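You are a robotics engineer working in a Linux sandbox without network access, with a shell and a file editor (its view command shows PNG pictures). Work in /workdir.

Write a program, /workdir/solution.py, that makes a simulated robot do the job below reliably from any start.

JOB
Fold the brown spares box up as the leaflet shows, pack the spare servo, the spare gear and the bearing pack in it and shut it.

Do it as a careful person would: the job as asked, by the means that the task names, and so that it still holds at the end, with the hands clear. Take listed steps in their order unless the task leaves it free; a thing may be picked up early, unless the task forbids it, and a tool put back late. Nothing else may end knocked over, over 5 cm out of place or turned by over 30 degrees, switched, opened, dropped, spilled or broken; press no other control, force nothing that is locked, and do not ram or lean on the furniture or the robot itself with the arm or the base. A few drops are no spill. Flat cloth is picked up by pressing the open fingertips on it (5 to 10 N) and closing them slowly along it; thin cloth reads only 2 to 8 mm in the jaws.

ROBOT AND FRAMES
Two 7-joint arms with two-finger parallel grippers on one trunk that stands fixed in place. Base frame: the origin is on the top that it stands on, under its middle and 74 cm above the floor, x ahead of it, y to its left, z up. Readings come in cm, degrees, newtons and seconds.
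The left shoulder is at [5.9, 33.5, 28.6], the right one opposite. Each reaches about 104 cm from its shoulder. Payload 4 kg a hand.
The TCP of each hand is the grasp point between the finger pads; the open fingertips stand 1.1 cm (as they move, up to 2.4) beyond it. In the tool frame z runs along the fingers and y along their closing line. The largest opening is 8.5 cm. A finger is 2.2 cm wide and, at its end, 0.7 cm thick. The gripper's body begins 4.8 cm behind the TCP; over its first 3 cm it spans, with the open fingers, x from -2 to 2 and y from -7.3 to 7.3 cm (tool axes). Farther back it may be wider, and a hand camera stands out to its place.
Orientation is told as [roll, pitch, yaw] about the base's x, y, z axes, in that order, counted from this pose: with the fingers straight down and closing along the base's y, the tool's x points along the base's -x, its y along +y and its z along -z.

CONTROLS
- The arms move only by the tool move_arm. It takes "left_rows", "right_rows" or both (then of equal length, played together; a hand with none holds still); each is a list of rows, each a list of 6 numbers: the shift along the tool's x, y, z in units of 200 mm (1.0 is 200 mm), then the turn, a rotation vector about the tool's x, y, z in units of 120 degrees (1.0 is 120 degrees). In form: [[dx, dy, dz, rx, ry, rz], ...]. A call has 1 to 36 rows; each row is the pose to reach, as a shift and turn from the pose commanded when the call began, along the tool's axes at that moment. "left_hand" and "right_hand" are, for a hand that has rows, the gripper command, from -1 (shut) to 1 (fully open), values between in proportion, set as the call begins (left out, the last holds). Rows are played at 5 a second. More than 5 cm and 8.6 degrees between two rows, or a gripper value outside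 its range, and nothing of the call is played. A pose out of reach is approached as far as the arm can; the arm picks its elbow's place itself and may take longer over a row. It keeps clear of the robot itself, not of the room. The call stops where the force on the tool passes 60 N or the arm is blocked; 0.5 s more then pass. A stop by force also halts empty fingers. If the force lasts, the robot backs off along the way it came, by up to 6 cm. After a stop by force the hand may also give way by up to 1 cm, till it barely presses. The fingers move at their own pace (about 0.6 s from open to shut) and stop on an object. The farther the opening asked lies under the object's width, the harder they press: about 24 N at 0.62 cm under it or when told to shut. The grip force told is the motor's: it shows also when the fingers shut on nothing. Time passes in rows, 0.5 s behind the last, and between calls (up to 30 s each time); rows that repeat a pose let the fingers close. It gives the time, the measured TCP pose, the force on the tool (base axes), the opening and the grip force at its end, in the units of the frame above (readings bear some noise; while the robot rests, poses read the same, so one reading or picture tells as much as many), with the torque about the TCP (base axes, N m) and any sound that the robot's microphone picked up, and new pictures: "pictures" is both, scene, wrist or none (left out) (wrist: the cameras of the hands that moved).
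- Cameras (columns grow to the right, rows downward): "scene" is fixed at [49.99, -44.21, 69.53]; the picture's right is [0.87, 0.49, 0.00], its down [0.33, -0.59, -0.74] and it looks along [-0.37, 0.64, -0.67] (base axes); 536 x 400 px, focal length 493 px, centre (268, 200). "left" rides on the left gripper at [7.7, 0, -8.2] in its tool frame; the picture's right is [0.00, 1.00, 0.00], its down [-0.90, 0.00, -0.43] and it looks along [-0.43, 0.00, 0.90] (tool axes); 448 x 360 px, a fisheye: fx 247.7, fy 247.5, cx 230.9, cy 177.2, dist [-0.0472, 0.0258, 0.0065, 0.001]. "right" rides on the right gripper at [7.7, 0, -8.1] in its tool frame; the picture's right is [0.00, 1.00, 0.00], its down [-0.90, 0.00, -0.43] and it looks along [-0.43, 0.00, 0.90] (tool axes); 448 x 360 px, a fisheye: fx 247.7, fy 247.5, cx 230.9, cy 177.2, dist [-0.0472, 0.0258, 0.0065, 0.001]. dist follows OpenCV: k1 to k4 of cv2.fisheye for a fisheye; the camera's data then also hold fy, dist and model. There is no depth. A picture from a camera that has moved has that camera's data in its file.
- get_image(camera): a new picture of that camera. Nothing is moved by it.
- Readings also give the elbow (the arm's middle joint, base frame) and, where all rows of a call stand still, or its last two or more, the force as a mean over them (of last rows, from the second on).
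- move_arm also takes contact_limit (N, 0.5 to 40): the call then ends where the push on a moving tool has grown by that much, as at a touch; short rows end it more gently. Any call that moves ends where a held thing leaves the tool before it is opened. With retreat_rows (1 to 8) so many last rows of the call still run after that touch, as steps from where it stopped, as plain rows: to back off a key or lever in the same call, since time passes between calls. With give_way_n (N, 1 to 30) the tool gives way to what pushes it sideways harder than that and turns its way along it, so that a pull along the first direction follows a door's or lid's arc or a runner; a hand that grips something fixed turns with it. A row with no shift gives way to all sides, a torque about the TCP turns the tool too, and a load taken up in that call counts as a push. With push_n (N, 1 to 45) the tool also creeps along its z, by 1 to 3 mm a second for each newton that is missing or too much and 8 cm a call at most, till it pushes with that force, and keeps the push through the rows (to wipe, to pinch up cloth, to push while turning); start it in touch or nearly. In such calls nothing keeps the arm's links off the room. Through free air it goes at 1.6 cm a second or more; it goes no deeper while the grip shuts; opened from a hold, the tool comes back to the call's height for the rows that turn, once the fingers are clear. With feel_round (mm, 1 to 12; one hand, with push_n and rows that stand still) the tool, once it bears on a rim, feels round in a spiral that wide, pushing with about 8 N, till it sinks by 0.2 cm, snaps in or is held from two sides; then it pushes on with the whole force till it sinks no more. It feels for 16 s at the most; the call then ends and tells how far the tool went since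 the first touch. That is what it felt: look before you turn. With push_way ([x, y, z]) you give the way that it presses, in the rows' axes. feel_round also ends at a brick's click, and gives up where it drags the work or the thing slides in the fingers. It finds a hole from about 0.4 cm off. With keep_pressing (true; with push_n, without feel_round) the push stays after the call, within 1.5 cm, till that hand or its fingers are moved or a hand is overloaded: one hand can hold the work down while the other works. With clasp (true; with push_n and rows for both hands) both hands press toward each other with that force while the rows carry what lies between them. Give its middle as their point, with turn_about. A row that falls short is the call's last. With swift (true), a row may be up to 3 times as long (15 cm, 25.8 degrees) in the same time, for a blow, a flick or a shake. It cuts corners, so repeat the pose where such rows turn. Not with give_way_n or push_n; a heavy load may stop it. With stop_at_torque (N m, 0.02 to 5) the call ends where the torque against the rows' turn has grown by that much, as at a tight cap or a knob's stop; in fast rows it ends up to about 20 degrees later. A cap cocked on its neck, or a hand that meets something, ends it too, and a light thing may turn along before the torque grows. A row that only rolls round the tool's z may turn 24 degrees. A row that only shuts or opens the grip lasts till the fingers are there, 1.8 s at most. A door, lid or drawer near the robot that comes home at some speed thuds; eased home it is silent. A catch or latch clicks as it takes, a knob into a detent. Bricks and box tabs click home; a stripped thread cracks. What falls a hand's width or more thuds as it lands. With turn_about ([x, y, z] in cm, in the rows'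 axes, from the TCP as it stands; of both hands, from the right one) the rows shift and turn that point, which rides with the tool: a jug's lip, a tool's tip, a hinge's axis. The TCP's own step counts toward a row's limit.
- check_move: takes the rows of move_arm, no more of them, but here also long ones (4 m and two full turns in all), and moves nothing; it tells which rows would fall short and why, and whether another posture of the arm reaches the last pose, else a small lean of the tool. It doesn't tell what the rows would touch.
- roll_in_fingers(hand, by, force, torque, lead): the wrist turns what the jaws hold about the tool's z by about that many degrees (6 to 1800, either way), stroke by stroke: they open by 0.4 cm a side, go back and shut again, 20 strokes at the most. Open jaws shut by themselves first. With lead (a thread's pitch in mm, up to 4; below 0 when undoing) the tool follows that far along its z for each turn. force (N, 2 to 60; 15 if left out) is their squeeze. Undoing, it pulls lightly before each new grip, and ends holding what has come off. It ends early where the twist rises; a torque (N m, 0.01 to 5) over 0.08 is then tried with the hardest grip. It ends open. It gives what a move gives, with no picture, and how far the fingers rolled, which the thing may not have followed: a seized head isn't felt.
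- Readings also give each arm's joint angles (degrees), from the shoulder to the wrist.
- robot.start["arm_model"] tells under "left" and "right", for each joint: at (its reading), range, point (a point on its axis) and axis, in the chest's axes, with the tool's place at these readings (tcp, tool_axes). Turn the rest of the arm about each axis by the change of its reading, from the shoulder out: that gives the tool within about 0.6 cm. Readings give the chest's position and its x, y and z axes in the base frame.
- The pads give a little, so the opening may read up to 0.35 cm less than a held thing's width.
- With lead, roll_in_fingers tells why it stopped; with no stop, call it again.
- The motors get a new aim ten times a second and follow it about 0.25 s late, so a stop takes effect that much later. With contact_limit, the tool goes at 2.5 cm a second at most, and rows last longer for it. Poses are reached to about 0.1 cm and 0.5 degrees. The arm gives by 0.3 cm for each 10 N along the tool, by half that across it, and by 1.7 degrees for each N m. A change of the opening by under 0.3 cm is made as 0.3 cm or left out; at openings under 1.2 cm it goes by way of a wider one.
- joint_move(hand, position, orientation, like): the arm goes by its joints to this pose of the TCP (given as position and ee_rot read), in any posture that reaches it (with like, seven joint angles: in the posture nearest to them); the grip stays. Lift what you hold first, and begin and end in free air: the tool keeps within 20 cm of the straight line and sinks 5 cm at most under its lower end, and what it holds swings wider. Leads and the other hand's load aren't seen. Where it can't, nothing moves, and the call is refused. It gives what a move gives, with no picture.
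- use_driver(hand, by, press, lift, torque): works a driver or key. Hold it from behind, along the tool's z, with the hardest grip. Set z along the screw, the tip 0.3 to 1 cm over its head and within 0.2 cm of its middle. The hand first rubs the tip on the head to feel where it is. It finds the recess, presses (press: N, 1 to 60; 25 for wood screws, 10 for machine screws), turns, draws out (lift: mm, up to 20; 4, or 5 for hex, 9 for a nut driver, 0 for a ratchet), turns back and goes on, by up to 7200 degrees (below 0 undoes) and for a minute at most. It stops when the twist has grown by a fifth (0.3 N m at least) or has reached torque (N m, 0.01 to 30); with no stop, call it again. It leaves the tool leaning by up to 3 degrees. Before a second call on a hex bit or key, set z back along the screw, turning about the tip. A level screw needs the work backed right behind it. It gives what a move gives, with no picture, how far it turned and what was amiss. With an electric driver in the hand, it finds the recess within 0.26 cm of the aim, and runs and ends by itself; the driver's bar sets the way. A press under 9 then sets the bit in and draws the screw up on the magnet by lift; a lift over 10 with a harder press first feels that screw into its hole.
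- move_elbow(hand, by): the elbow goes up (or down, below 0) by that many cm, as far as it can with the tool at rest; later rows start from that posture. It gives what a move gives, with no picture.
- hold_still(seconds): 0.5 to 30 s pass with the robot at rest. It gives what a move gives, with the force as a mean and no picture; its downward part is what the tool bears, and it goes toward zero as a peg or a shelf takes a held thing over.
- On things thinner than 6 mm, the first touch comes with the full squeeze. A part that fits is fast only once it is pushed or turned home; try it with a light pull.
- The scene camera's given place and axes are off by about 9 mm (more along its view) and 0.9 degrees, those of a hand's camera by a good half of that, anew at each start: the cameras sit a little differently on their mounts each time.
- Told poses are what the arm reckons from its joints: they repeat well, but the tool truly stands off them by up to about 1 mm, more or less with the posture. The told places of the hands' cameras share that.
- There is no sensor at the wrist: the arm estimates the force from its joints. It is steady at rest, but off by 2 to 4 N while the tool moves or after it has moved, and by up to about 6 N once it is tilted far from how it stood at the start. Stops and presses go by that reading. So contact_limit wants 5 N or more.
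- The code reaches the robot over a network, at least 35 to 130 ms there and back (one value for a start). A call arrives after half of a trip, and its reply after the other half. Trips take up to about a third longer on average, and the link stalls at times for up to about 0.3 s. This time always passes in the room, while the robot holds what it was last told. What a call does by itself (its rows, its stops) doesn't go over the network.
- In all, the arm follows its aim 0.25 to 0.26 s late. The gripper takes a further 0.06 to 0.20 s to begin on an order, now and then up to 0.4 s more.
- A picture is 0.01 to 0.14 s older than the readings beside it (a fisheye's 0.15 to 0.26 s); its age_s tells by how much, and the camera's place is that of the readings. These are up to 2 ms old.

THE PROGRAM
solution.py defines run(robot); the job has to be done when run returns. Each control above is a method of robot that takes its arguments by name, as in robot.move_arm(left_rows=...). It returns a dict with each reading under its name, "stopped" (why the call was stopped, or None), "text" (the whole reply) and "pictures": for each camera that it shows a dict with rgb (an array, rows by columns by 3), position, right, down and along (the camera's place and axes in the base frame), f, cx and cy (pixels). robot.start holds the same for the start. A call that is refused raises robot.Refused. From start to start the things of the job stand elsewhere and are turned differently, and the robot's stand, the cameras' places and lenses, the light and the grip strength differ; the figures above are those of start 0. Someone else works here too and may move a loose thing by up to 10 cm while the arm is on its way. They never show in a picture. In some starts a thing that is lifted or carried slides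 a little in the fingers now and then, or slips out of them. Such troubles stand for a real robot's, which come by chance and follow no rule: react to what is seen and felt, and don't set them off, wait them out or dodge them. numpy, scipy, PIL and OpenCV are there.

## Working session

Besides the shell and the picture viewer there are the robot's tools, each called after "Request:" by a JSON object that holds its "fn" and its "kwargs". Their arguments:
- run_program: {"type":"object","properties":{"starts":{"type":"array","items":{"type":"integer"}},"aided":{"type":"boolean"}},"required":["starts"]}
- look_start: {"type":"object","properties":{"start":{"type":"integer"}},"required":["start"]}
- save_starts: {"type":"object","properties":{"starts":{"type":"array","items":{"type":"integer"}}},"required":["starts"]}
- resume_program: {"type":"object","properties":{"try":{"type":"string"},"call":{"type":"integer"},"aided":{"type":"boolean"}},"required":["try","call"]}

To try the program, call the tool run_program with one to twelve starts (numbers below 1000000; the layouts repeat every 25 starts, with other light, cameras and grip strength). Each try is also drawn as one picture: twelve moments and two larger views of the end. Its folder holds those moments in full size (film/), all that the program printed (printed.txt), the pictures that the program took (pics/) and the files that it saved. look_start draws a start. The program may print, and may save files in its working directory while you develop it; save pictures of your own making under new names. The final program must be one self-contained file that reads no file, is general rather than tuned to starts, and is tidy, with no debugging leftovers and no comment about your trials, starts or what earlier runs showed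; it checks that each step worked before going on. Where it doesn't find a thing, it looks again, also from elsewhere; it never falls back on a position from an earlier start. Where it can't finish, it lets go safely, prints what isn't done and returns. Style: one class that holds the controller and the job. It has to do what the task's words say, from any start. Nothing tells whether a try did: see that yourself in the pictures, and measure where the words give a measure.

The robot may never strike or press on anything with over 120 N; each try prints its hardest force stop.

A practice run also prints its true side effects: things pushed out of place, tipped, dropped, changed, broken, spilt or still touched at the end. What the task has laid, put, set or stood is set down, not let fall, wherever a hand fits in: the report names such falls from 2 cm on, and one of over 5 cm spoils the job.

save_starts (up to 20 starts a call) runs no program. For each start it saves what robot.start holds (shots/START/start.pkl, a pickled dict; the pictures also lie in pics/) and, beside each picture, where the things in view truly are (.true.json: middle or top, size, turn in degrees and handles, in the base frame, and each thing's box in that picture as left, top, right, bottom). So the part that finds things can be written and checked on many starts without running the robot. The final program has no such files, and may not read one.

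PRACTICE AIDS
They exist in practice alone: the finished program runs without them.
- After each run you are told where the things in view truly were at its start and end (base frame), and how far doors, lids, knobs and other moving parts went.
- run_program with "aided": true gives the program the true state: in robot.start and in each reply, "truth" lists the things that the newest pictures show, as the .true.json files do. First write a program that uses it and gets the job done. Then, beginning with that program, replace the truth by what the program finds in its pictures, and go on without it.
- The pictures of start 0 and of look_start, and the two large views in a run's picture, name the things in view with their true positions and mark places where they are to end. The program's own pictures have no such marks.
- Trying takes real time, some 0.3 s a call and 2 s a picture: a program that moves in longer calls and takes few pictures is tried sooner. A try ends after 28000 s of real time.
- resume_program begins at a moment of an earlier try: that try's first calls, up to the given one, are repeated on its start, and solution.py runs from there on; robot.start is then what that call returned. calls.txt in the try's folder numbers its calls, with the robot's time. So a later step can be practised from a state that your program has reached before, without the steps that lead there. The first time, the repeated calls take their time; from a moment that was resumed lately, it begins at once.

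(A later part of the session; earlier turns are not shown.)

```bash
cd /workdir; for r in 021 022 023 024 025 026 027 028 029 030 031; do echo == $r $(grep -c . runs/${r}_start22/calls.txt); sed -n '/^def run/,$p' runs/${r}_start22/solution.py | cut -c1-260; done | head -150
```

```text
== 021 184
def run(robot):
    b=BoxPacker(robot); b.angles={'right front ear':81}; b.truth()
    h,P,u=b.do_crease('front wall',(0,-7.65),10.05,90,0,FLOOR,show=(10,25,45,65,80))
    q=P[-1]
    for dy,z in((2.0,8.45),(3.6,7.1),(4.7,6.0),(5.7,5.1)):
        b.follow(h,[q-u*dy+Z*(z+2.38-q[2])],step=0.7); b.rd(h,(dy,z)); b.truth(cams=('scene',h))
    b.wait(15); b.truth(cams=('scene',h))
    b.follow(h,[q-u*3.6+Z*(9.5-q[2]),q,q+u*5],step=0.7); b.truth('released',cams=('scene',h))
== 022 190
def run(robot):
    b=BoxPacker(robot); b.angles={'right front ear':81}; b.truth()
    h,P,u=b.do_crease('wall top',(0,-12.46),5.24,85,0,FLOOR,show=(60,))
    o=P[1]-u*(17.7+0.8)
    def go(pts):
        b.follow(h,[o-u*y+Z*z for y,z in pts],step=0.7); b.rd(h,np.round(pts[-1],1)); b.truth(cams=('scene',h))
    go([(-12.7,2.7)])
    arc=lambda t:(-7.45-4.8*np.cos(np.radians(t)),2.7+4.8*np.sin(np.radians(t)))
    for t in (20,40,65,90): go([arc(t-10),arc(t)])
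    for p in ((-6.9,8.3),(-5.8,8.3),(-4.2,7.1),(-3.1,6.0),(-2.1,5.1)): go([p])
    b.wait(15); b.truth(cams=('scene',h))
    go([(-4.2,7.5),(-7.8,8.5),(-13,8.5)])
== 023 177
def run(robot):
    b=BoxPacker(robot); b.angles={'right front ear':81}; b.truth()
    h,P,u=b.do_crease('inner wall',(0,-13.09),4.61,130,0,FLOOR,show=())
    b.wait(3); b.follow(h,P[:11:-1]); b.shift(h,1.5*u); b.shift(h,5*Z); b.truth('released',cams=('scene',h))
    R=spin(Z,b.pose[2])@tool_turn(0,12,0)
    W=lambda y,z:to_world(b.pose,[0,y,z])-R[:,2]*2.38
    b.travel(h,W(-13.09,7),R,opening=7); b.follow(h,[W(-13.09,1.8)]); b.grip(h,0); b.rd(h,'grip'); b.truth(cams=('scene',h))
    arc=lambda t:W(-7.65-5.44*np.cos(np.radians(t)),1.8+5.44*np.sin(np.radians(t)))
    for t in (30,60,90):
        b.follow(h,[arc(a) for a in range(t-24,t+1,6)]); b.rd(h,t); b.truth(cams=('scene',h))
    b.wait(5)
    b.follow(h,[arc(a) for a in range(84,53,-6)]); b.grip(h,4); b.shift(h,5*Z); b.truth('released',cams=('scene',h))
== 024 216
def run(robot):
    b=BoxPacker(robot); b.truth(); h='right'
    R=spin(Z,b.pose[2])@tool_turn(0,12,0)
    W=lambda y,z,o:to_world(b.pose,[0,y-o/2,z])-R[:,2]*tip_length(o)
    b.shift(h,3*Z); b.grip(h,5.2)
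    b.follow(h,[W(-15,11,5.2),W(-15,6.5,5.2),W(-10,7.6,5.2)],step=1)
    for y,z,o in((-6.4,8,5.2),(-4.8,6.7,5.2),(-3.9,5.3,5.2),(-3.9,4.6,5.2),(-3.9,3.8,4.2),(-4.8,2.7,3.2),(-5.8,2.0,2.2),(-6.8,1.8,1.0)):
        b.follow(h,[W(y,z,o)],step=0.4,opening=o); b.rd(h,(y,z,o)); b.truth(cams=('scene',h))
    b.grip(h,0); b.rd(h,'pinch'); b.truth(cams=('scene',h))
    b.wait(3); b.grip(h,3); b.shift(h,7*Z); b.truth('released')
== 025 215
def run(robot):
    b=BoxPacker(robot); b.truth(); h='right'
    R=spin(Z,b.pose[2])@tool_turn(-90,12,0)
    W=lambda y,z:to_world(b.pose,[0,y,z])-R[:,2]*2.38
    b.shift(h,3*Z); b.travel(h,W(-15,11),R,opening=0)
    b.follow(h,[W(-14.5,6.5),W(-10.5,7.6),W(-6.7,8.1),W(-5.0,6.9)],step=1)
    for y,z in((-3.0,5.5),(-2.8,4.4),(-3.1,3.3),(-3.7,2.4),(-4.5,1.8),(-5.2,1.5),(-5.8,1.4),(-6.3,1.4),(-6.8,1.4)):
        b.follow(h,[W(y,z)],step=0.4); b.rd(h,(y,z)); b.truth(cams=('scene',h))
    b.wait(3); b.follow(h,[W(-4,1.5),W(-2.5,4),W(-2.5,10)],step=1); b.truth('released')
== 026 262
def run(robot):
    b=BoxPacker(robot); b.truth(); h='right'; o='left'
    b.rd(h); b.rd(o)
    u=spin(Z,b.pose[2])
    b.shift(h,u@[0,-0.5,0],step=0.2); b.rd(h); 
    b.shift(h,u@[0,0,-0.9],step=0.2); b.rd(h); b.truth(cams=('scene',h))
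    b.press(h,30); b.rd(h); b.truth(cams=('scene',h))
    b.lift_off(o); b.truth(); b.rd(h)
    best=None
    for x in(-7,7):
      for cam in range(0,360,30):
        for tilt in(20,30,40):
          for lean in range(0,360,30):
            R=u@tool_turn(cam,tilt,lean); p=to_world(b.pose,[x,-7.4,5.6])-R[:,2]*TIP
            g=ball_gap(arm_balls(o,p,R),b.standing_balls(h)); j=joint_room(arm_joints(o,p,R))
            sc=min(g,4)+0.1*min(j,15)-0.03*tilt
            if j>0 and(best is None or sc>best[0]): best=(sc,g,j,x,cam,tilt,lean,p,R)
    print(best[:7]); p,R=best[7:]
    b.travel(o,p+4*Z,R,opening=0); b.touch(o,-5*Z); b.rd(o); b.truth()
    for i in range(6):
        b.shift(o,-0.25*Z,step=0.1); b.rd(o); b.truth(cams=('scene',h,o))
    b.lift_off(o); b.truth(); b.lift_off(h); b.truth('end')
== 027 182
def run(robot):
    b=BoxPacker(robot); b.angles={'right front ear':81}; b.truth()
    L=5.24
    h,P,R=b.two(crease_stroke(b.angles,'wall top',(0,-12.46),L,100),FLOOR,35)
    u=spin(Z,b.pose[2])@-Y
    b.travel(h,P[0],R,opening=0); b.follow(h,[P[1]+0.5*Z]); b.touch(h,-1.2*Z); z=b.position[h][2]
    b.touch(h,-1.6*u,step=0.1); b.rd(h,'edge')
    p0=b.position[h].copy(); p0[2]=z
    def at(t):
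        r=L-np.interp(t,[0,55,85],[0.3,0.3,0.9]); a=np.radians(t)
        return p0+u*(r*np.cos(a)+0.15*np.sin(a)-L)+Z*(r*np.sin(a)+0.15*(1-np.cos(a)))
    b.follow(h,[at(0)]); b.rd(h,0); last=0
    for t in(10,20,30,40,50,60,80,100,120):
        b.follow(h,[at(a) for a in np.arange(last+2.5,t+1,2.5)]); last=t; b.rd(h,t); b.truth(cams=('scene',h))
    b.wait(3); b.follow(h,[at(a) for a in range(115,44,-5)]); b.shift(h,1.5*u); b.shift(h,5*Z); b.truth('released',cams=('scene',h))
== 028 243
def run(robot):
    b=BoxPacker(robot); b.truth(); h='right'
    R=spin(Z,b.pose[2])@tool_turn(0,12,0)
    W=lambda y,z:to_world(b.pose,[0,y,z])-R[:,2]*2.38
    b.travel(h,W(-12.5,7.5),R,opening=7); b.follow(h,[W(-12.5,2.4)]); b.grip(h,0); b.rd(h,'grip'); b.truth(cams=('scene',h))
    arc=lambda t:W(-7.65-4.83*np.cos(np.radians(t)),2.4+4.83*np.sin(np.radians(t)))
    for t in (30,60,90):
        b.follow(h,[arc(a) for a in range(t-24,t+1,6)]); b.rd(h,t); b.truth(cams=('scene',h))
    b.follow(h,[arc(a) for a in range(84,53,-6)]); b.grip(h,4); b.resync(h); b.shift(h,5*Z); b.truth('released',cams=('scene',h))
    R=spin(Z,b.pose[2])@tool_turn(-90,12,0)
    b.travel(h,W(-15,11),R,opening=0)
    b.follow(h,[W(-14.5,6.5),W(-10.5,7.6),W(-6.7,8.1),W(-5.0,6.9)],step=1); b.rd(h);b.truth(cams=('scene',h))
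    for y,z in((-3.6,5.7),(-3.0,4.8),(-2.8,4.0),(-3.1,3.1),(-3.7,2.3),(-4.5,1.7),(-5.2,1.3),(-5.8,1.2),(-6.3,1.2),(-6.7,1.2)):
        b.follow(h,[W(y,z)],step=0.4); b.rd(h,(y,z)); b.truth(cams=('scene',h))
    b.wait(3); b.follow(h,[W(-4,1.5),W(-2.5,4),W(-2.5,10)],step=1); b.truth('released')
== 029 261
def run(robot):
    b=BoxPacker(robot); b.truth(); h='right'
    R=spin(Z,b.pose[2])@tool_turn(-90,12,0)
    W=lambda y,z:to_world(b.pose,[0,y,z])-R[:,2]*2.38
    for y,z in((-3.5,1.3),(-3.4,0.7),(-4.2,0.6),(-4.7,0.8),(-5.2,1.0),(-5.7,1.2),(-6.1,1.3),(-6.5,1.3),(-6.7,1.0),(-6.7,0.6)):
        b.follow(h,[W(y,z)],R,step=0.2); b.rd(h,(y,z)); b.truth(cams=('scene',h))
    b.wait(3); b.follow(h,[W(-4,1.5),W(-2.5,4),W(-2.5,10)],step=1); b.truth('released')
== 030 246
def run(robot):
    b=BoxPacker(robot); b.truth(); h='right'
    u=spin(Z,b.pose[2]); b.rd(h)
    b.shift(h,u@[0,-1.0 if b.angles['wall top']>60 else -0.4,0],step=0.2)
    for i in range(9):
        b.shift(h,u@[0,-0.45,0],step=0.15); b.rd(h,i); b.truth(cams=('scene',h))
        if np.linalg.norm(b.force(h))>44: break
    b.wait(3); b.truth(cams=('scene',h)); b.resync(h); b.shift(h,u@[0,3,0],step=0.5); b.shift(h,8*Z); b.truth('released')
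== 031 266
def run(robot):
    b=BoxPacker(robot); b.truth(); h='right'
    u=spin(Z,b.pose[2]); b.rd(h)
    b.shift(h,u@[0,-0.8,0],step=0.2)
    for i in range(7):
        b.shift(h,u@[0,0,-0.3],step=0.1); b.rd(h,i); b.truth(cams=('scene',h))
        if np.linalg.norm(b.force(h))>48: break
    b.wait(3); b.truth(cams=('scene',h)); b.resync(h); b.shift(h,u@[0,3,0],step=0.5); b.shift(h,8*Z); b.truth('released')
```

```bash
cd /workdir; for r in 028 029 030 031; do echo == $r;  cut -c1-150 runs/${r}_start22/printed.txt; done | head -150
```

```text
== 028
 TRUE [25.7 -6.   7. ] 0 {'front wall': 1.1, 'inner wall': 5.9, 'left back ear': 80.6, 'left front ear': 81.6, 'left side': 76.6, 'right back ear': 81
grip right t 345.4 box [  0.52 -12.55   4.76] lag [-0.03  0.05 -0.03] F [ 1.7 -3.4  0.6] op 0.29 j3 -8.4 dq 8
 TRUE [25.7 -6.   7. ] 0 {'inner wall': 7.1, 'wall top': 81.3}
30 right t 347.0 box [  0.51 -11.85   7.03] lag [-0.01  0.02  0.11] F [ 0.7 -4.  -5.1] op 0.29 j3 -9.0 dq 7
 TRUE [25.7 -6.   7. ] 0 {'front wall': 30.6, 'inner wall': 3.5, 'wall top': 56.5}
60 right t 348.7 box [  0.51 -10.01   8.76] lag [-0.02 -0.06  0.15] F [ 2.6 -4.  -4.9] op 0.29 j3 -9.6 dq 8
 TRUE [25.7 -6.   7. ] 0 {'front wall': 60.4, 'inner wall': -0.6, 'wall top': 30.8}
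90 right t 350.4 box [ 0.51 -7.66  9.39] lag [-0.02  0.01  0.17] F [ 2.3 -6.4 -1.9] op 0.29 j3 -10.0 dq 8
 TRUE [25.7 -6.   7. ] 0 {'front wall': 89.2, 'inner wall': -2.9, 'left front ear': 89.4, 'right front ear': 89.4, 'right side': 76.7, 'wall top': 4.6
released TRUE [25.7 -6.   7. ] 0 {'front wall': 42.6, 'inner wall': 3.4, 'left front ear': 81.7, 'right front ear': 81.3, 'wall top': 32.1}
 right t 363.4 box [ 0.51 -5.04  9.27] lag [-0.01  0.04 -0.04] F [ 0.2 -3.4  0.8] op 0.0 j3 1.3 dq 1
 TRUE [25.8 -6.   7. ] 0 {'front wall': 87.4, 'inner wall': 8.7, 'left front ear': 102.3, 'left side': 78.5, 'right front ear': 101.1, 'right side': 7
(-3.6, 5.7) right t 365.0 box [ 0.47 -3.82  8.27] lag [ 0.03  0.22 -0.24] F [ 0.2 -5.7  6.6] op 0.0 j3 1.1 dq 1
 TRUE [25.8 -6.   7. ] 0 {'front wall': 92.5, 'inner wall': 16.3, 'left front ear': 111.6, 'left side': 82.6, 'right front ear': 110.0, 'right side': 
(-3.0, 4.8) right t 366.3 box [ 0.54 -3.26  7.66] lag [-0.04  0.26 -0.53] F [ 0.5 -8.5 13.2] op 0.0 j3 1.1 dq 1
 TRUE [25.8 -6.   7. ] 0 {'inner wall': 25.8, 'left side': 84.6, 'right side': 84.7}
(-2.8, 4.0) right t 367.6 box [ 0.56 -3.2   7.4 ] lag [-0.07  0.4  -1.07] F [ -1.3 -12.5  28.5] op 0.0 j3 0.2 dq 0
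 TRUE [25.8 -6.   7. ] 0 {'left side': 86.4, 'right side': 86.3, 'wall top': 67.5}
(-3.1, 3.1) right t 368.8 box [ 0.55 -3.22  7.17] lag [-0.06  0.12 -1.74] F [-4.1 -7.6 45. ] op 0.0 j3 0.2 dq 0
 TRUE [25.8 -6.   7. ] 0 {'inner wall': 32.8, 'left side': 87.6, 'right side': 87.3, 'wall top': 64.6}
(-3.7, 2.3) right t 370.1 box [ 0.5 -3.6  4.7] lag [-0.   -0.1  -0.07] F [-0.  -0.2  1.9] op 0.0 j3 -0.9 dq 1
 TRUE [25.8 -6.   7. ] 0 {'front wall': 88.0, 'inner wall': 45.0, 'left front ear': 89.5, 'left side': 89.7, 'right front ear': 89.5, 'right side': 89
(-4.5, 1.7) right t 371.3 box [ 0.49 -4.31  4.15] lag [ 0.01 -0.19 -0.12] F [-0.6  3.2  1.4] op 0.0 j3 -1.2 dq 1
 TRUE [25.8 -6.   7. ] 0 {'inner wall': 57.0, 'wall top': 96.5}
(-5.2, 1.3) right t 372.6 box [ 0.54 -4.66  3.98] lag [-0.04 -0.54 -0.35] F [-2.5  9.9  6.8] op 0.0 j3 -1.5 dq 2
 TRUE [25.8 -6.1  7. ] 0 {'inner wall': 61.9}
(-5.8, 1.2) right t 373.7 box [ 0.64 -4.95  4.01] lag [-0.15 -0.85 -0.48] F [-1.6 15.3 10.8] op 0.0 j3 -1.7 dq 2
 TRUE [25.9 -6.4  7. ] 0 {}
(-6.3, 1.2) right t 374.9 box [ 0.78 -5.15  4.04] lag [-0.28 -1.15 -0.51] F [-0.3 24.2  8. ] op 0.0 j3 -2.0 dq 2
 TRUE [26.1 -6.8  8. ] 0 {}
(-6.7, 1.2) right t 376.2 box [ 0.77 -5.31  4.14] lag [-0.27 -1.4  -0.61] F [-3.4 30.4 10.9] op 0.0 j3 -2.3 dq 2
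 TRUE [26.3 -7.3  8. ] 0 {'inner wall': 63.9}
released TRUE [26.4 -7.3  9. ] 0 {'front wall': 51.5, 'inner wall': 36.7, 'left front ear': 81.7, 'left side': 79.2, 'right front ear': 81.3, 'right s
== 029
 TRUE [25.8 -6.   7. ] 0 {'front wall': 88.0, 'inner wall': 45.0, 'left front ear': 89.5, 'left side': 89.7, 'right back ear': 81.7, 'right front ear'
(-3.5, 1.3) right t 372.1 box [ 0.56 -3.45  3.64] lag [-0.07 -0.05 -0.01] F [ 1.  -0.6  3.4] op 0.0 j3 -1.1 dq 1
 TRUE [25.8 -6.   7. ] 0 {'inner wall': 50.1, 'left back ear': 80.6, 'wall top': 97.1}
(-3.4, 0.7) right t 373.6 box [ 0.56 -3.35  2.98] lag [-0.06 -0.05  0.05] F [0.  0.9 0.6] op 0.0 j3 -1.3 dq 1
 TRUE [25.8 -6.   7. ] 0 {}
(-4.2, 0.6) right t 375.2 box [ 0.54 -4.05  2.71] lag [-0.05 -0.15  0.22] F [ 0.5  6.7 -1.3] op 0.0 j3 -1.6 dq 2
 TRUE [25.8 -6.1  7. ] 0 {'inner wall': 58.6}
(-4.7, 0.8) right t 376.7 box [ 0.58 -4.36  2.95] lag [-0.09 -0.34  0.18] F [0.5 9.  0. ] op 0.0 j3 -1.6 dq 2
 TRUE [25.9 -6.2  7. ] 0 {'inner wall': 62.5}
(-5.2, 1.0) right t 378.2 box [ 0.57 -4.69  3.32] lag [-0.08 -0.51  0.01] F [-0.4 14.1 -1.3] op 0.0 j3 -1.7 dq 2
 TRUE [26.  -6.5  7. ] 0 {}
(-5.7, 1.2) right t 379.8 box [ 0.65 -4.88  3.56] lag [-0.16 -0.82 -0.03] F [ 0.4 18.9 -1.4] op 0.0 j3 -1.9 dq 2
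 TRUE [26.1 -6.9  8. ] 0 {'inner wall': 64.5, 'wall top': 95.1}
(-6.1, 1.3) right t 381.5 box [ 0.67 -5.21  3.78] lag [-0.18 -0.89 -0.15] F [-0.8 22.3  1.7] op 0.0 j3 -1.9 dq 2
 TRUE [26.3 -7.1  8. ] 0 {'inner wall': 81.2, 'wall top': 83.9}
(-6.5, 1.3) right t 383.0 box [ 0.61 -5.46  3.89] lag [-0.11 -1.05 -0.26] F [-0.9 24.3  3.5] op 0.0 j3 -1.8 dq 2
 TRUE [26.3 -7.3  9. ] 0 {'inner wall': 93.5, 'wall top': 76.1}
(-6.7, 1.0) right t 384.2 box [ 0.61 -5.44  3.85] lag [-0.11 -1.28 -0.52] F [-3.8 28.8 12.1] op 0.0 j3 -2.0 dq 2
 TRUE [26.4 -7.3  9. ] 0 {'inner wall': 96.8, 'wall top': 74.3}
(-6.7, 0.6) right t 385.5 box [ 0.55 -5.47  3.73] lag [-0.06 -1.24 -0.8 ] F [-3.8 27.2 19.3] op 0.0 j3 -1.8 dq 2
 TRUE [26.4 -7.4  9. ] 0 {'inner wall': 98.2}
released TRUE [26.4 -7.3  9. ] 0 {'front wall': 51.5, 'inner wall': 57.5, 'left front ear': 82.4, 'left side': 81.2, 'right front ear': 81.8, 'right s
== 030
 TRUE [26.  -6.4  8. ] 0 {'front wall': 90.6, 'inner wall': 121.7, 'left back ear': 80.5, 'left side': 87.6, 'right back ear': 81.7, 'right front ear'
 right t 371.2 box [ 0.59 -5.7   3.81] lag [0. 0. 0.] F [0.2 8.6 2.5] op 0.0 j3 -1.5 dq 1
0 right t 374.0 box [ 0.69 -6.11  3.84] lag [-0.09 -0.43 -0.03] F [-1.  17.   0.9] op 0.0 j3 -1.4 dq 1
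 TRUE [26.2 -6.7  8. ] 0 {'wall top': 56.0}
1 right t 375.4 box [ 0.57 -5.97  3.83] lag [-0.14 -0.7  -0.02] F [ 1.6 23.2 -1.5] op 0.0 j3 -1.3 dq 1
 TRUE [26.3 -6.9  8. ] 0 {}
2 right t 376.9 box [ 0.54 -6.09  3.9 ] lag [-0.17 -0.82 -0.09] F [-0.2 26.6  0.8] op 0.0 j3 -1.3 dq 1
 TRUE [26.4 -7.2  8. ] 0 {}
3 right t 378.4 box [ 0.53 -6.09  3.89] lag [-0.22 -0.96 -0.08] F [-1.2 30.6  1.3] op 0.0 j3 -1.2 dq 1
 TRUE [26.4 -7.5  8. ] 0 {}
4 right t 379.8 box [ 0.59 -6.17  3.88] lag [-0.24 -1.03 -0.07] F [-0.1 29.9  0.7] op 0.0 j3 -1.1 dq 1
 TRUE [26.5 -7.9  7. ] 0 {}
5 right t 381.3 box [ 0.68 -6.24  3.89] lag [-0.25 -1.   -0.08] F [-1.2 31.6  0.7] op 0.0 j3 -1.0 dq 1
 TRUE [26.6 -8.4  7. ] 0 {}
6 right t 382.8 box [ 0.69 -6.13  3.98] lag [-0.29 -1.05 -0.17] F [-0.3 30.6  1.8] op 0.0 j3 -1.0 dq 1
 TRUE [26.7 -8.7  8. ] 0 {'wall top': 58.7}
7 right t 384.2 box [ 0.57 -6.29  3.96] lag [-0.35 -1.03 -0.15] F [ 0.3 32.4  4.2] op 0.0 j3 -0.9 dq 1
 TRUE [26.8 -9.1  8. ] 0 {}
8 right t 385.7 box [ 0.55 -6.41  3.99] lag [-0.38 -0.95 -0.18] F [ 1.2 31.   4.9] op 0.0 j3 -0.8 dq 1
 TRUE [26.8 -9.7  8. ] 0 {}
 TRUE [26.8 -9.7  8. ] 0 {}
released TRUE [26.8 -9.5  8. ] 0 {'front wall': 52.2, 'inner wall': 71.4, 'left front ear': 81.7, 'left side': 79.2, 'right front ear': 81.3, 'right s
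== 031
 TRUE [26.8 -9.7  8. ] 0 {'front wall': 90.5, 'inner wall': 120.0, 'left back ear': 80.5, 'left side': 87.9, 'right back ear': 81.6, 'right front ear'
 right t 385.7 box [ 0.63 -5.8   3.98] lag [0. 0. 0.] F [ 1.2 31.   4.9] op 0.0 j3 -0.8 dq 1
0 right t 388.6 box [ 0.68 -6.55  3.97] lag [-0.05 -0.06 -0.29] F [ 2.1 32.8 14.1] op 0.0 j3 -0.6 dq 1
 TRUE [ 27.  -10.4   8. ] 0 {'wall top': 60.2}
1 right t 389.9 box [ 0.58 -5.84  3.95] lag [-0.06 -0.04 -0.57] F [ 0.6 32.7 21.1] op 0.0 j3 -0.5 dq 1
 TRUE [ 27.  -10.4   8. ] 0 {'inner wall': 117.5, 'wall top': 62.1}
2 right t 391.2 box [ 0.55 -5.84  3.94] lag [-0.02 -0.04 -0.86] F [ 0.3 32.3 25.9] op 0.0 j3 -0.4 dq 1
 TRUE [ 27.  -10.4   8. ] 0 {'inner wall': 114.5, 'wall top': 65.3}
3 right t 392.4 box [ 0.59 -5.87  3.84] lag [-0.06 -0.01 -1.06] F [-0.9 31.9 32.7] op 0.0 j3 -0.3 dq 0
 TRUE [ 27.  -10.4   8. ] 0 {'inner wall': 108.9, 'wall top': 71.2}
SOUND ['heard: click, click']
4 right t 393.7 box [ 0.56 -5.86  3.73] lag [-0.03 -0.03 -1.25] F [-1.7 31.4 35.3] op 0.0 j3 -0.1 dq 0
 TRUE [ 27.  -10.4   8. ] 0 {'inner wall': 99.5, 'wall top': 81.0}
5 right t 395.0 box [ 0.57 -5.87  3.68] lag [-0.04 -0.02 -1.5 ] F [-3.  31.1 43.5] op 0.0 j3 0.0 dq 0
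 TRUE [ 27.  -10.4   8. ] 0 {'inner wall': 96.6, 'wall top': 83.9}
 TRUE [ 27.  -10.4   8. ] 0 {'inner wall': 89.9, 'wall top': 90.7}
STOP right stopped in row 5 (right hand): the force on the tool passed its limit at 60 N (the readings are from after the stop); the commanded pose is
released TRUE [ 26.9 -10.4   8. ] 0 {'inner wall': 86.2, 'wall top': 93.0}
```

```bash
cd /workdir; ls; ls my src; cat src/a_geom.py
```

```text
__pycache__
my
pics
runs
shots
solution.py
src
start0
my:
dev.py
e1.py
e10.py
e11.py
e12.py
e13.py
e14.py
e15.py
e16.py
e17.py
e18.py
e19.py
e2.py
e20.py
e21.py
e22.py
e23.py
e24.py
e25.py
e26.py
e27.py
e28.py
e29.py
e3.py
e30.py
e31.py
e32.py
e33.py
e34.py
e35.py
e36.py
e4.py
e5.py
e6.py
e7.py
e8.py
e9.py
hands.png
last.sh
lay.py
leafA.png
leafB.png
lib0.py
m.png
m2.png
mk.sh
mont.py
o0.png
o1.png
o2.png
off.py
orthoall.png
scenes.png
scenes2.png
t1.py

src:
a_geom.py
b_moves.py
c_ctrl.py
d_plan.py
"""Fold the spares box, pack the servo, the gear and the bearing pack in it, and shut it.

Lengths are in cm, angles in degrees, forces in newtons.  The box frame has its origin under the
middle of the box's floor, x toward the right side wall, y toward the lid and z up.
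"""
import cv2
import numpy as np
from scipy.optimize import least_squares
from scipy.spatial.distance import cdist
from scipy.spatial.transform import Rotation

HANDS = ("left", "right")
OTHER = {"left": "right", "right": "left"}
X, Y, Z = np.eye(3)

# ------------------------------------------------------------------------------------ the robot
TOOL_DOWN = np.diag([-1.0, 1.0, -1.0])
SHOULDER = {"left": np.array([6.0, 33.0, 28.58]), "right": np.array([6.0, -33.0, 28.58])}
UPPER_ARM, FOREARM, WRIST = 42.08, 31.43, 30.95
# The arm is planned with its elbow upright, which leaves six joints.
JOINT_LOW = np.array([-150.0, -40.0, 8.0, -130.0, 10.0, -165.0])
JOINT_HIGH = np.array([150.0, 120.0, 143.0, 130.0, 114.0, 165.0])
JOINT_SIGN = {"left": np.array([-1, 1, 1, 1, 1, 1]), "right": np.array([1, 1, 1, -1, 1, -1])}
TIP = 2.38                                  # shut fingertips, beyond the TCP
LENS = np.array([7.7, 0.0, -8.15])          # the hand camera in the tool frame
LENS_AXES = np.array([[0.0, 1.0, 0.0], [-0.902, 0.0, -0.431], [-0.431, 0.0, 0.902]])
# The fixed parts of the robot, as capsules: one end, the other end, radius.
POSTS = [((6, 33, 0), (6, 33, 29), 5.2), ((6, -33, 0), (6, -33, 29), 5.2), ((0, 0, 0), (0, 0, 3), 5.3),
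         ((-7, 0, 9.5), (5.5, 0, 9.5), 3.0), ((0, 0, 10), (-13, 0, 80), 2.0)]
FINGER_BALLS = 4                            # how many of an arm's balls are its fingers
SPINE = [12, 15, 22, 25, 28, 30]            # a few of them, from the palm to the elbow

# -------------------------------------------------------------------------------------- the box
CARD = 0.3
BRACE = np.array([0.0, 0.31, -0.951])       # the way to press on the front wall's top


def _mirrored(outline):
    return outline + [(-x, y) for x, y in outline[::-1]]


def _panels():
    """The flat blank: name -> (parent, a point of the crease, outward direction, outline)."""
    panels = {
        "floor": (None, None, None, _mirrored([(9.65, -7.65), (9.65, 7.65)])),
        "front wall": ("floor", (0, -7.65), -Y, _mirrored([(9.8, -12.46), (9.8, -7.65)])),
        "wall top": ("front wall", (0, -12.46), -Y, _mirrored([(9.8, -13.09), (9.8, -12.46)])),
        "inner wall": ("wall top", (0, -13.09), -Y, _mirrored([(9.1, -17.7), (9.45, -13.09)])),
        "back wall": ("floor", (0, 7.65), Y, _mirrored([(9.8, 7.65), (9.8, 12.47)])),
        "lid": ("back wall", (0, 12.47), Y, _mirrored([(9.35, 12.47), (9.35, 26.79)])),
        "lid flap": ("lid", (0, 26.79), Y, _mirrored([(8.8, 26.79), (7.65, 30.7)])),
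    }
    for side, s in (("right", 1), ("left", -1)):
        for name, parent, crease, outward, outline in (
                ("side", "floor", (9.65, 0), s * X, [(9.65, -7.33), (14.45, -7.33), (14.45, 7.33), (9.65, 7.33)]),
                ("front ear", side + " side", (12, -7.33), -Y,
                 [(10, -13.3), (13.3, -13.3), (14.3, -11.4), (14.3, -7.33), (10, -7.33)]),
                ("back ear", side + " side", (12, 7.33), Y,
                 [(10, 7.33), (14.3, 7.33), (14.3, 10.8), (13.4, 12.85), (10, 12.85)]),
                ("lid wing", "lid", (9.2, 20), s * X,
                 [(9.2, 13.0), (10.8, 13.4), (12.1, 14.4), (12.95, 15.7), (13.25, 17.3), (13.25, 24.5), (9.2, 26.0)])):
            panels[f"{side} {name}"] = (parent, (s * crease[0], crease[1]), outward,
                                        [(s * x, y) for x, y in outline[::s]])
    return panels


PANELS = _panels()


# ------------------------------------------------------------------------------------- geometry
def unit(v):
    v = np.asarray(v, float)
    return v / np.maximum(np.linalg.norm(v, axis=-1, keepdims=True), 1e-12)


def wrap(angle):
    return (angle + 180.0) % 360.0 - 180.0


def heading(azimuth):
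    a = np.radians(azimuth)
    return np.stack([np.cos(a), np.sin(a), np.zeros_like(a)], -1)


def azimuth_of(v):
    return np.degrees(np.arctan2(v[..., 1], v[..., 0]))


def spin(axis, angle):
    """Rotation matrices about unit axes; both arguments broadcast."""
    vector = np.asarray(axis, float) * np.radians(np.asarray(angle, float))[..., None]
    return Rotation.from_rotvec(vector.reshape(-1, 3)).as_matrix().reshape(vector.shape[:-1] + (3, 3))


def tool_turn(camera, tilt=0.0, lean=0.0):
    """Fingers down, the camera toward one azimuth, the wrist leaning by tilt toward another."""
    return spin(heading(np.asarray(lean) + 90.0), tilt) @ spin(Z, np.asarray(camera) + 180.0) @ TOOL_DOWN


def to_world(pose, points):
    """Box-frame points in the base frame; pose is (x, y, yaw)."""
    return np.asarray(points, float) @ spin(Z, pose[2]).T + [pose[0], pose[1], 0.0]


def to_local(pose, points):
    return (np.asarray(points, float) - [pose[0], pose[1], 0.0]) @ spin(Z, pose[2])


def fold(angles):
    """Each panel's (rotation, shift) from the flat blank into the box frame."""
    placed = {}
    for name, (parent, crease, outward, _) in PANELS.items():
        if parent is None:
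            placed[name] = (np.eye(3), np.zeros(3))
            continue
        rot, shift = placed[parent]
        a = np.radians(angles.get(name, 0.0))
        turn = (np.eye(3) + np.sin(a) * (np.outer(Z, outward) - np.outer(outward, Z))
                + (np.cos(a) - 1) * (np.outer(Z, Z) + np.outer(outward, outward)))
        pivot = np.array([*crease, CARD / 2])
        placed[name] = (rot @ turn, rot @ (pivot - turn @ pivot) + shift)
    return placed


def on_panel(angles, name, x, y, z=CARD / 2):
    """Where a point of the flat blank lies in the box frame."""
    rot, shift = fold(angles)[name]
    return rot @ [x, y, z] + shift


def card_distance(points, angles):
    """Distance from box-frame points to the nearest panel that stands off the table."""
    best = np.full(points.shape[:-1], 99.0)
    for name, (rot, shift) in fold(angles).items():
        outline = np.array(PANELS[name][3])
        if (outline @ rot[2, :2] + shift[2]).max() > 1.0:
            low, high = np.append(outline.min(0), 0.0), np.append(outline.max(0), CARD)
            flat = (points - shift) @ rot
            best = np.minimum(best, np.linalg.norm(flat - np.clip(flat, low, high), axis=-1))
    return best


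def segment_distance(points, a, b):
    a, b = np.asarray(a, float), np.asarray(b, float)
    t = np.clip((points - a) @ (b - a) / ((b - a) @ (b - a)), 0.0, 1.0)
    return np.linalg.norm(points - a - t[..., None] * (b - a), axis=-1)


def arm_joints(hand, position, turn):
    """Inverse kinematics; broadcasts over poses."""
    d = position - WRIST * turn[..., 2] - SHOULDER[hand]
    span = np.linalg.norm(d, axis=-1)
    lift = np.arccos(np.clip((UPPER_ARM ** 2 + span ** 2 - FOREARM ** 2) / (2 * UPPER_ARM * span), -1, 1))
    bend = np.arccos(np.clip((span ** 2 - UPPER_ARM ** 2 - FOREARM ** 2) / (2 * UPPER_ARM * FOREARM), -1, 1))
    swing = np.arctan2(d[..., 1], d[..., 0])
    pitch = np.arccos(d[..., 2] / span) - lift
    forearm = spin(Z, np.degrees(swing)) @ spin(Y, np.degrees(pitch + bend))
    m = np.swapaxes(forearm, -1, -2) @ turn
    return np.degrees(np.stack([swing, pitch, bend, np.arctan2(m[..., 1, 2], m[..., 0, 2]),
                                np.arccos(np.clip(m[..., 2, 2], -1, 1)),
                                np.arctan2(-m[..., 2, 1], m[..., 2, 0])], -1))


def elbow_place(hand, joints):
    pitch = np.radians(joints[..., 1:2])
    return SHOULDER[hand] + UPPER_ARM * (heading(joints[..., 0]) * np.sin(pitch) + Z * np.cos(pitch))


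def arm_pose(hand, joints):
    """Forward kinematics; broadcasts over joint sets."""
    forearm = spin(Z, joints[..., 0]) @ spin(Y, joints[..., 1] + joints[..., 2])
    turn = forearm @ spin(Z, joints[..., 3]) @ spin(Y, joints[..., 4]) @ spin(Z, joints[..., 5] + 180.0)
    return elbow_place(hand, joints) + FOREARM * forearm[..., 2] + WRIST * turn[..., 2], turn


def joint_room(joints):
    return np.minimum(joints - JOINT_LOW, JOINT_HIGH - joints).min(-1)


def tip_length(opening):
    return float(np.interp(opening, [0, 2.1, 4.2, 6.4, 8.5], [TIP, 2.40, 2.21, 1.79, 1.07]))


def hand_balls(position, turn, opening=0.0):
    """The hand as balls, fingers first: centres and radii."""
    half, tip, part = opening / 2, tip_length(opening), opening / 8.5
    pairs = [(half + 0.3, tip - 1.1, 1.1), (half + 0.3, tip - 2.9, 1.15), (half + 1.4, tip - 4.9, 1.5),
             (3.2 + 3.2 * part, -4.0 - 1.6 * part, 1.5), (5.0 + 1.4 * part, -5.9 - 2.2 * part, 1.6),
             (1.0 + 1.6 * part, -5.2, 1.9), (2.0, -7.6, 2.7)]
    balls = [(0, s * y, z, r) for y, z, r in pairs for s in (1, -1)]
    balls += [(-4, 0, -10, 2.6), (8.3, 0, -9.8, 2.2), (5.3, 0, -11.5, 1.3),
              (6.3, 2.8, -15.2, 2.3), (6.3, -2.8, -15.2, 2.3), (6.3, 0, -15.2, 2.3),
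              (0, 0, -12, 4.1), (0, 0, -15.5, 4.1), (0, 0, -19, 4.1), (0, 0, -23, 4.3), (0, 0, -27, 4.7),
              (0, 0, -WRIST, 5.5)]
    balls = np.array(balls, float)
    return position[..., None, :] + balls[:, :3] @ np.swapaxes(turn, -1, -2), balls[:, 3]


def arm_balls(hand, position, turn, opening=0.0, elbow=None):
    """The hand, the forearm and the upper arm as balls."""
    centres, radii = hand_balls(position, turn, opening)
    if elbow is None:
        elbow = elbow_place(hand, arm_joints(hand, position, turn))
    wrist, elbow = centres[..., -1:, :], elbow[..., None, :]
    fore = wrist + np.linspace(0.2, 1, 5)[:, None] * (elbow - wrist)
    upper = elbow + np.linspace(0.16, 0.64, 4)[:, None] * (SHOULDER[hand] - elbow)
    return np.concatenate([centres, fore, upper], -2), np.concatenate([radii, [4.8] * 4, [6.0], [5.2] * 4])


def ball_gap(a, b):
    """The least gap between two sets of balls; leading axes broadcast."""
    d = np.linalg.norm(a[0][..., :, None, :] - b[0][..., None, :, :], axis=-1)
    return (d - a[1][:, None] - b[1]).min((-1, -2))


def leaflet_distance(pose, points):
    """Distance to the leaflet, an easel that faces along its -y."""
    x, y, z = np.moveaxis(to_local(pose, points), -1, 0)
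    outside = np.stack([np.abs(x) - 21.0, np.maximum(np.maximum(y - 9.65, z - 26.5), 0.589 * z - 0.808 * (y + 9.65))], -1)
    return np.linalg.norm(np.maximum(outside, 0.0), axis=-1) + np.minimum(outside.max(-1), 0.0)
```

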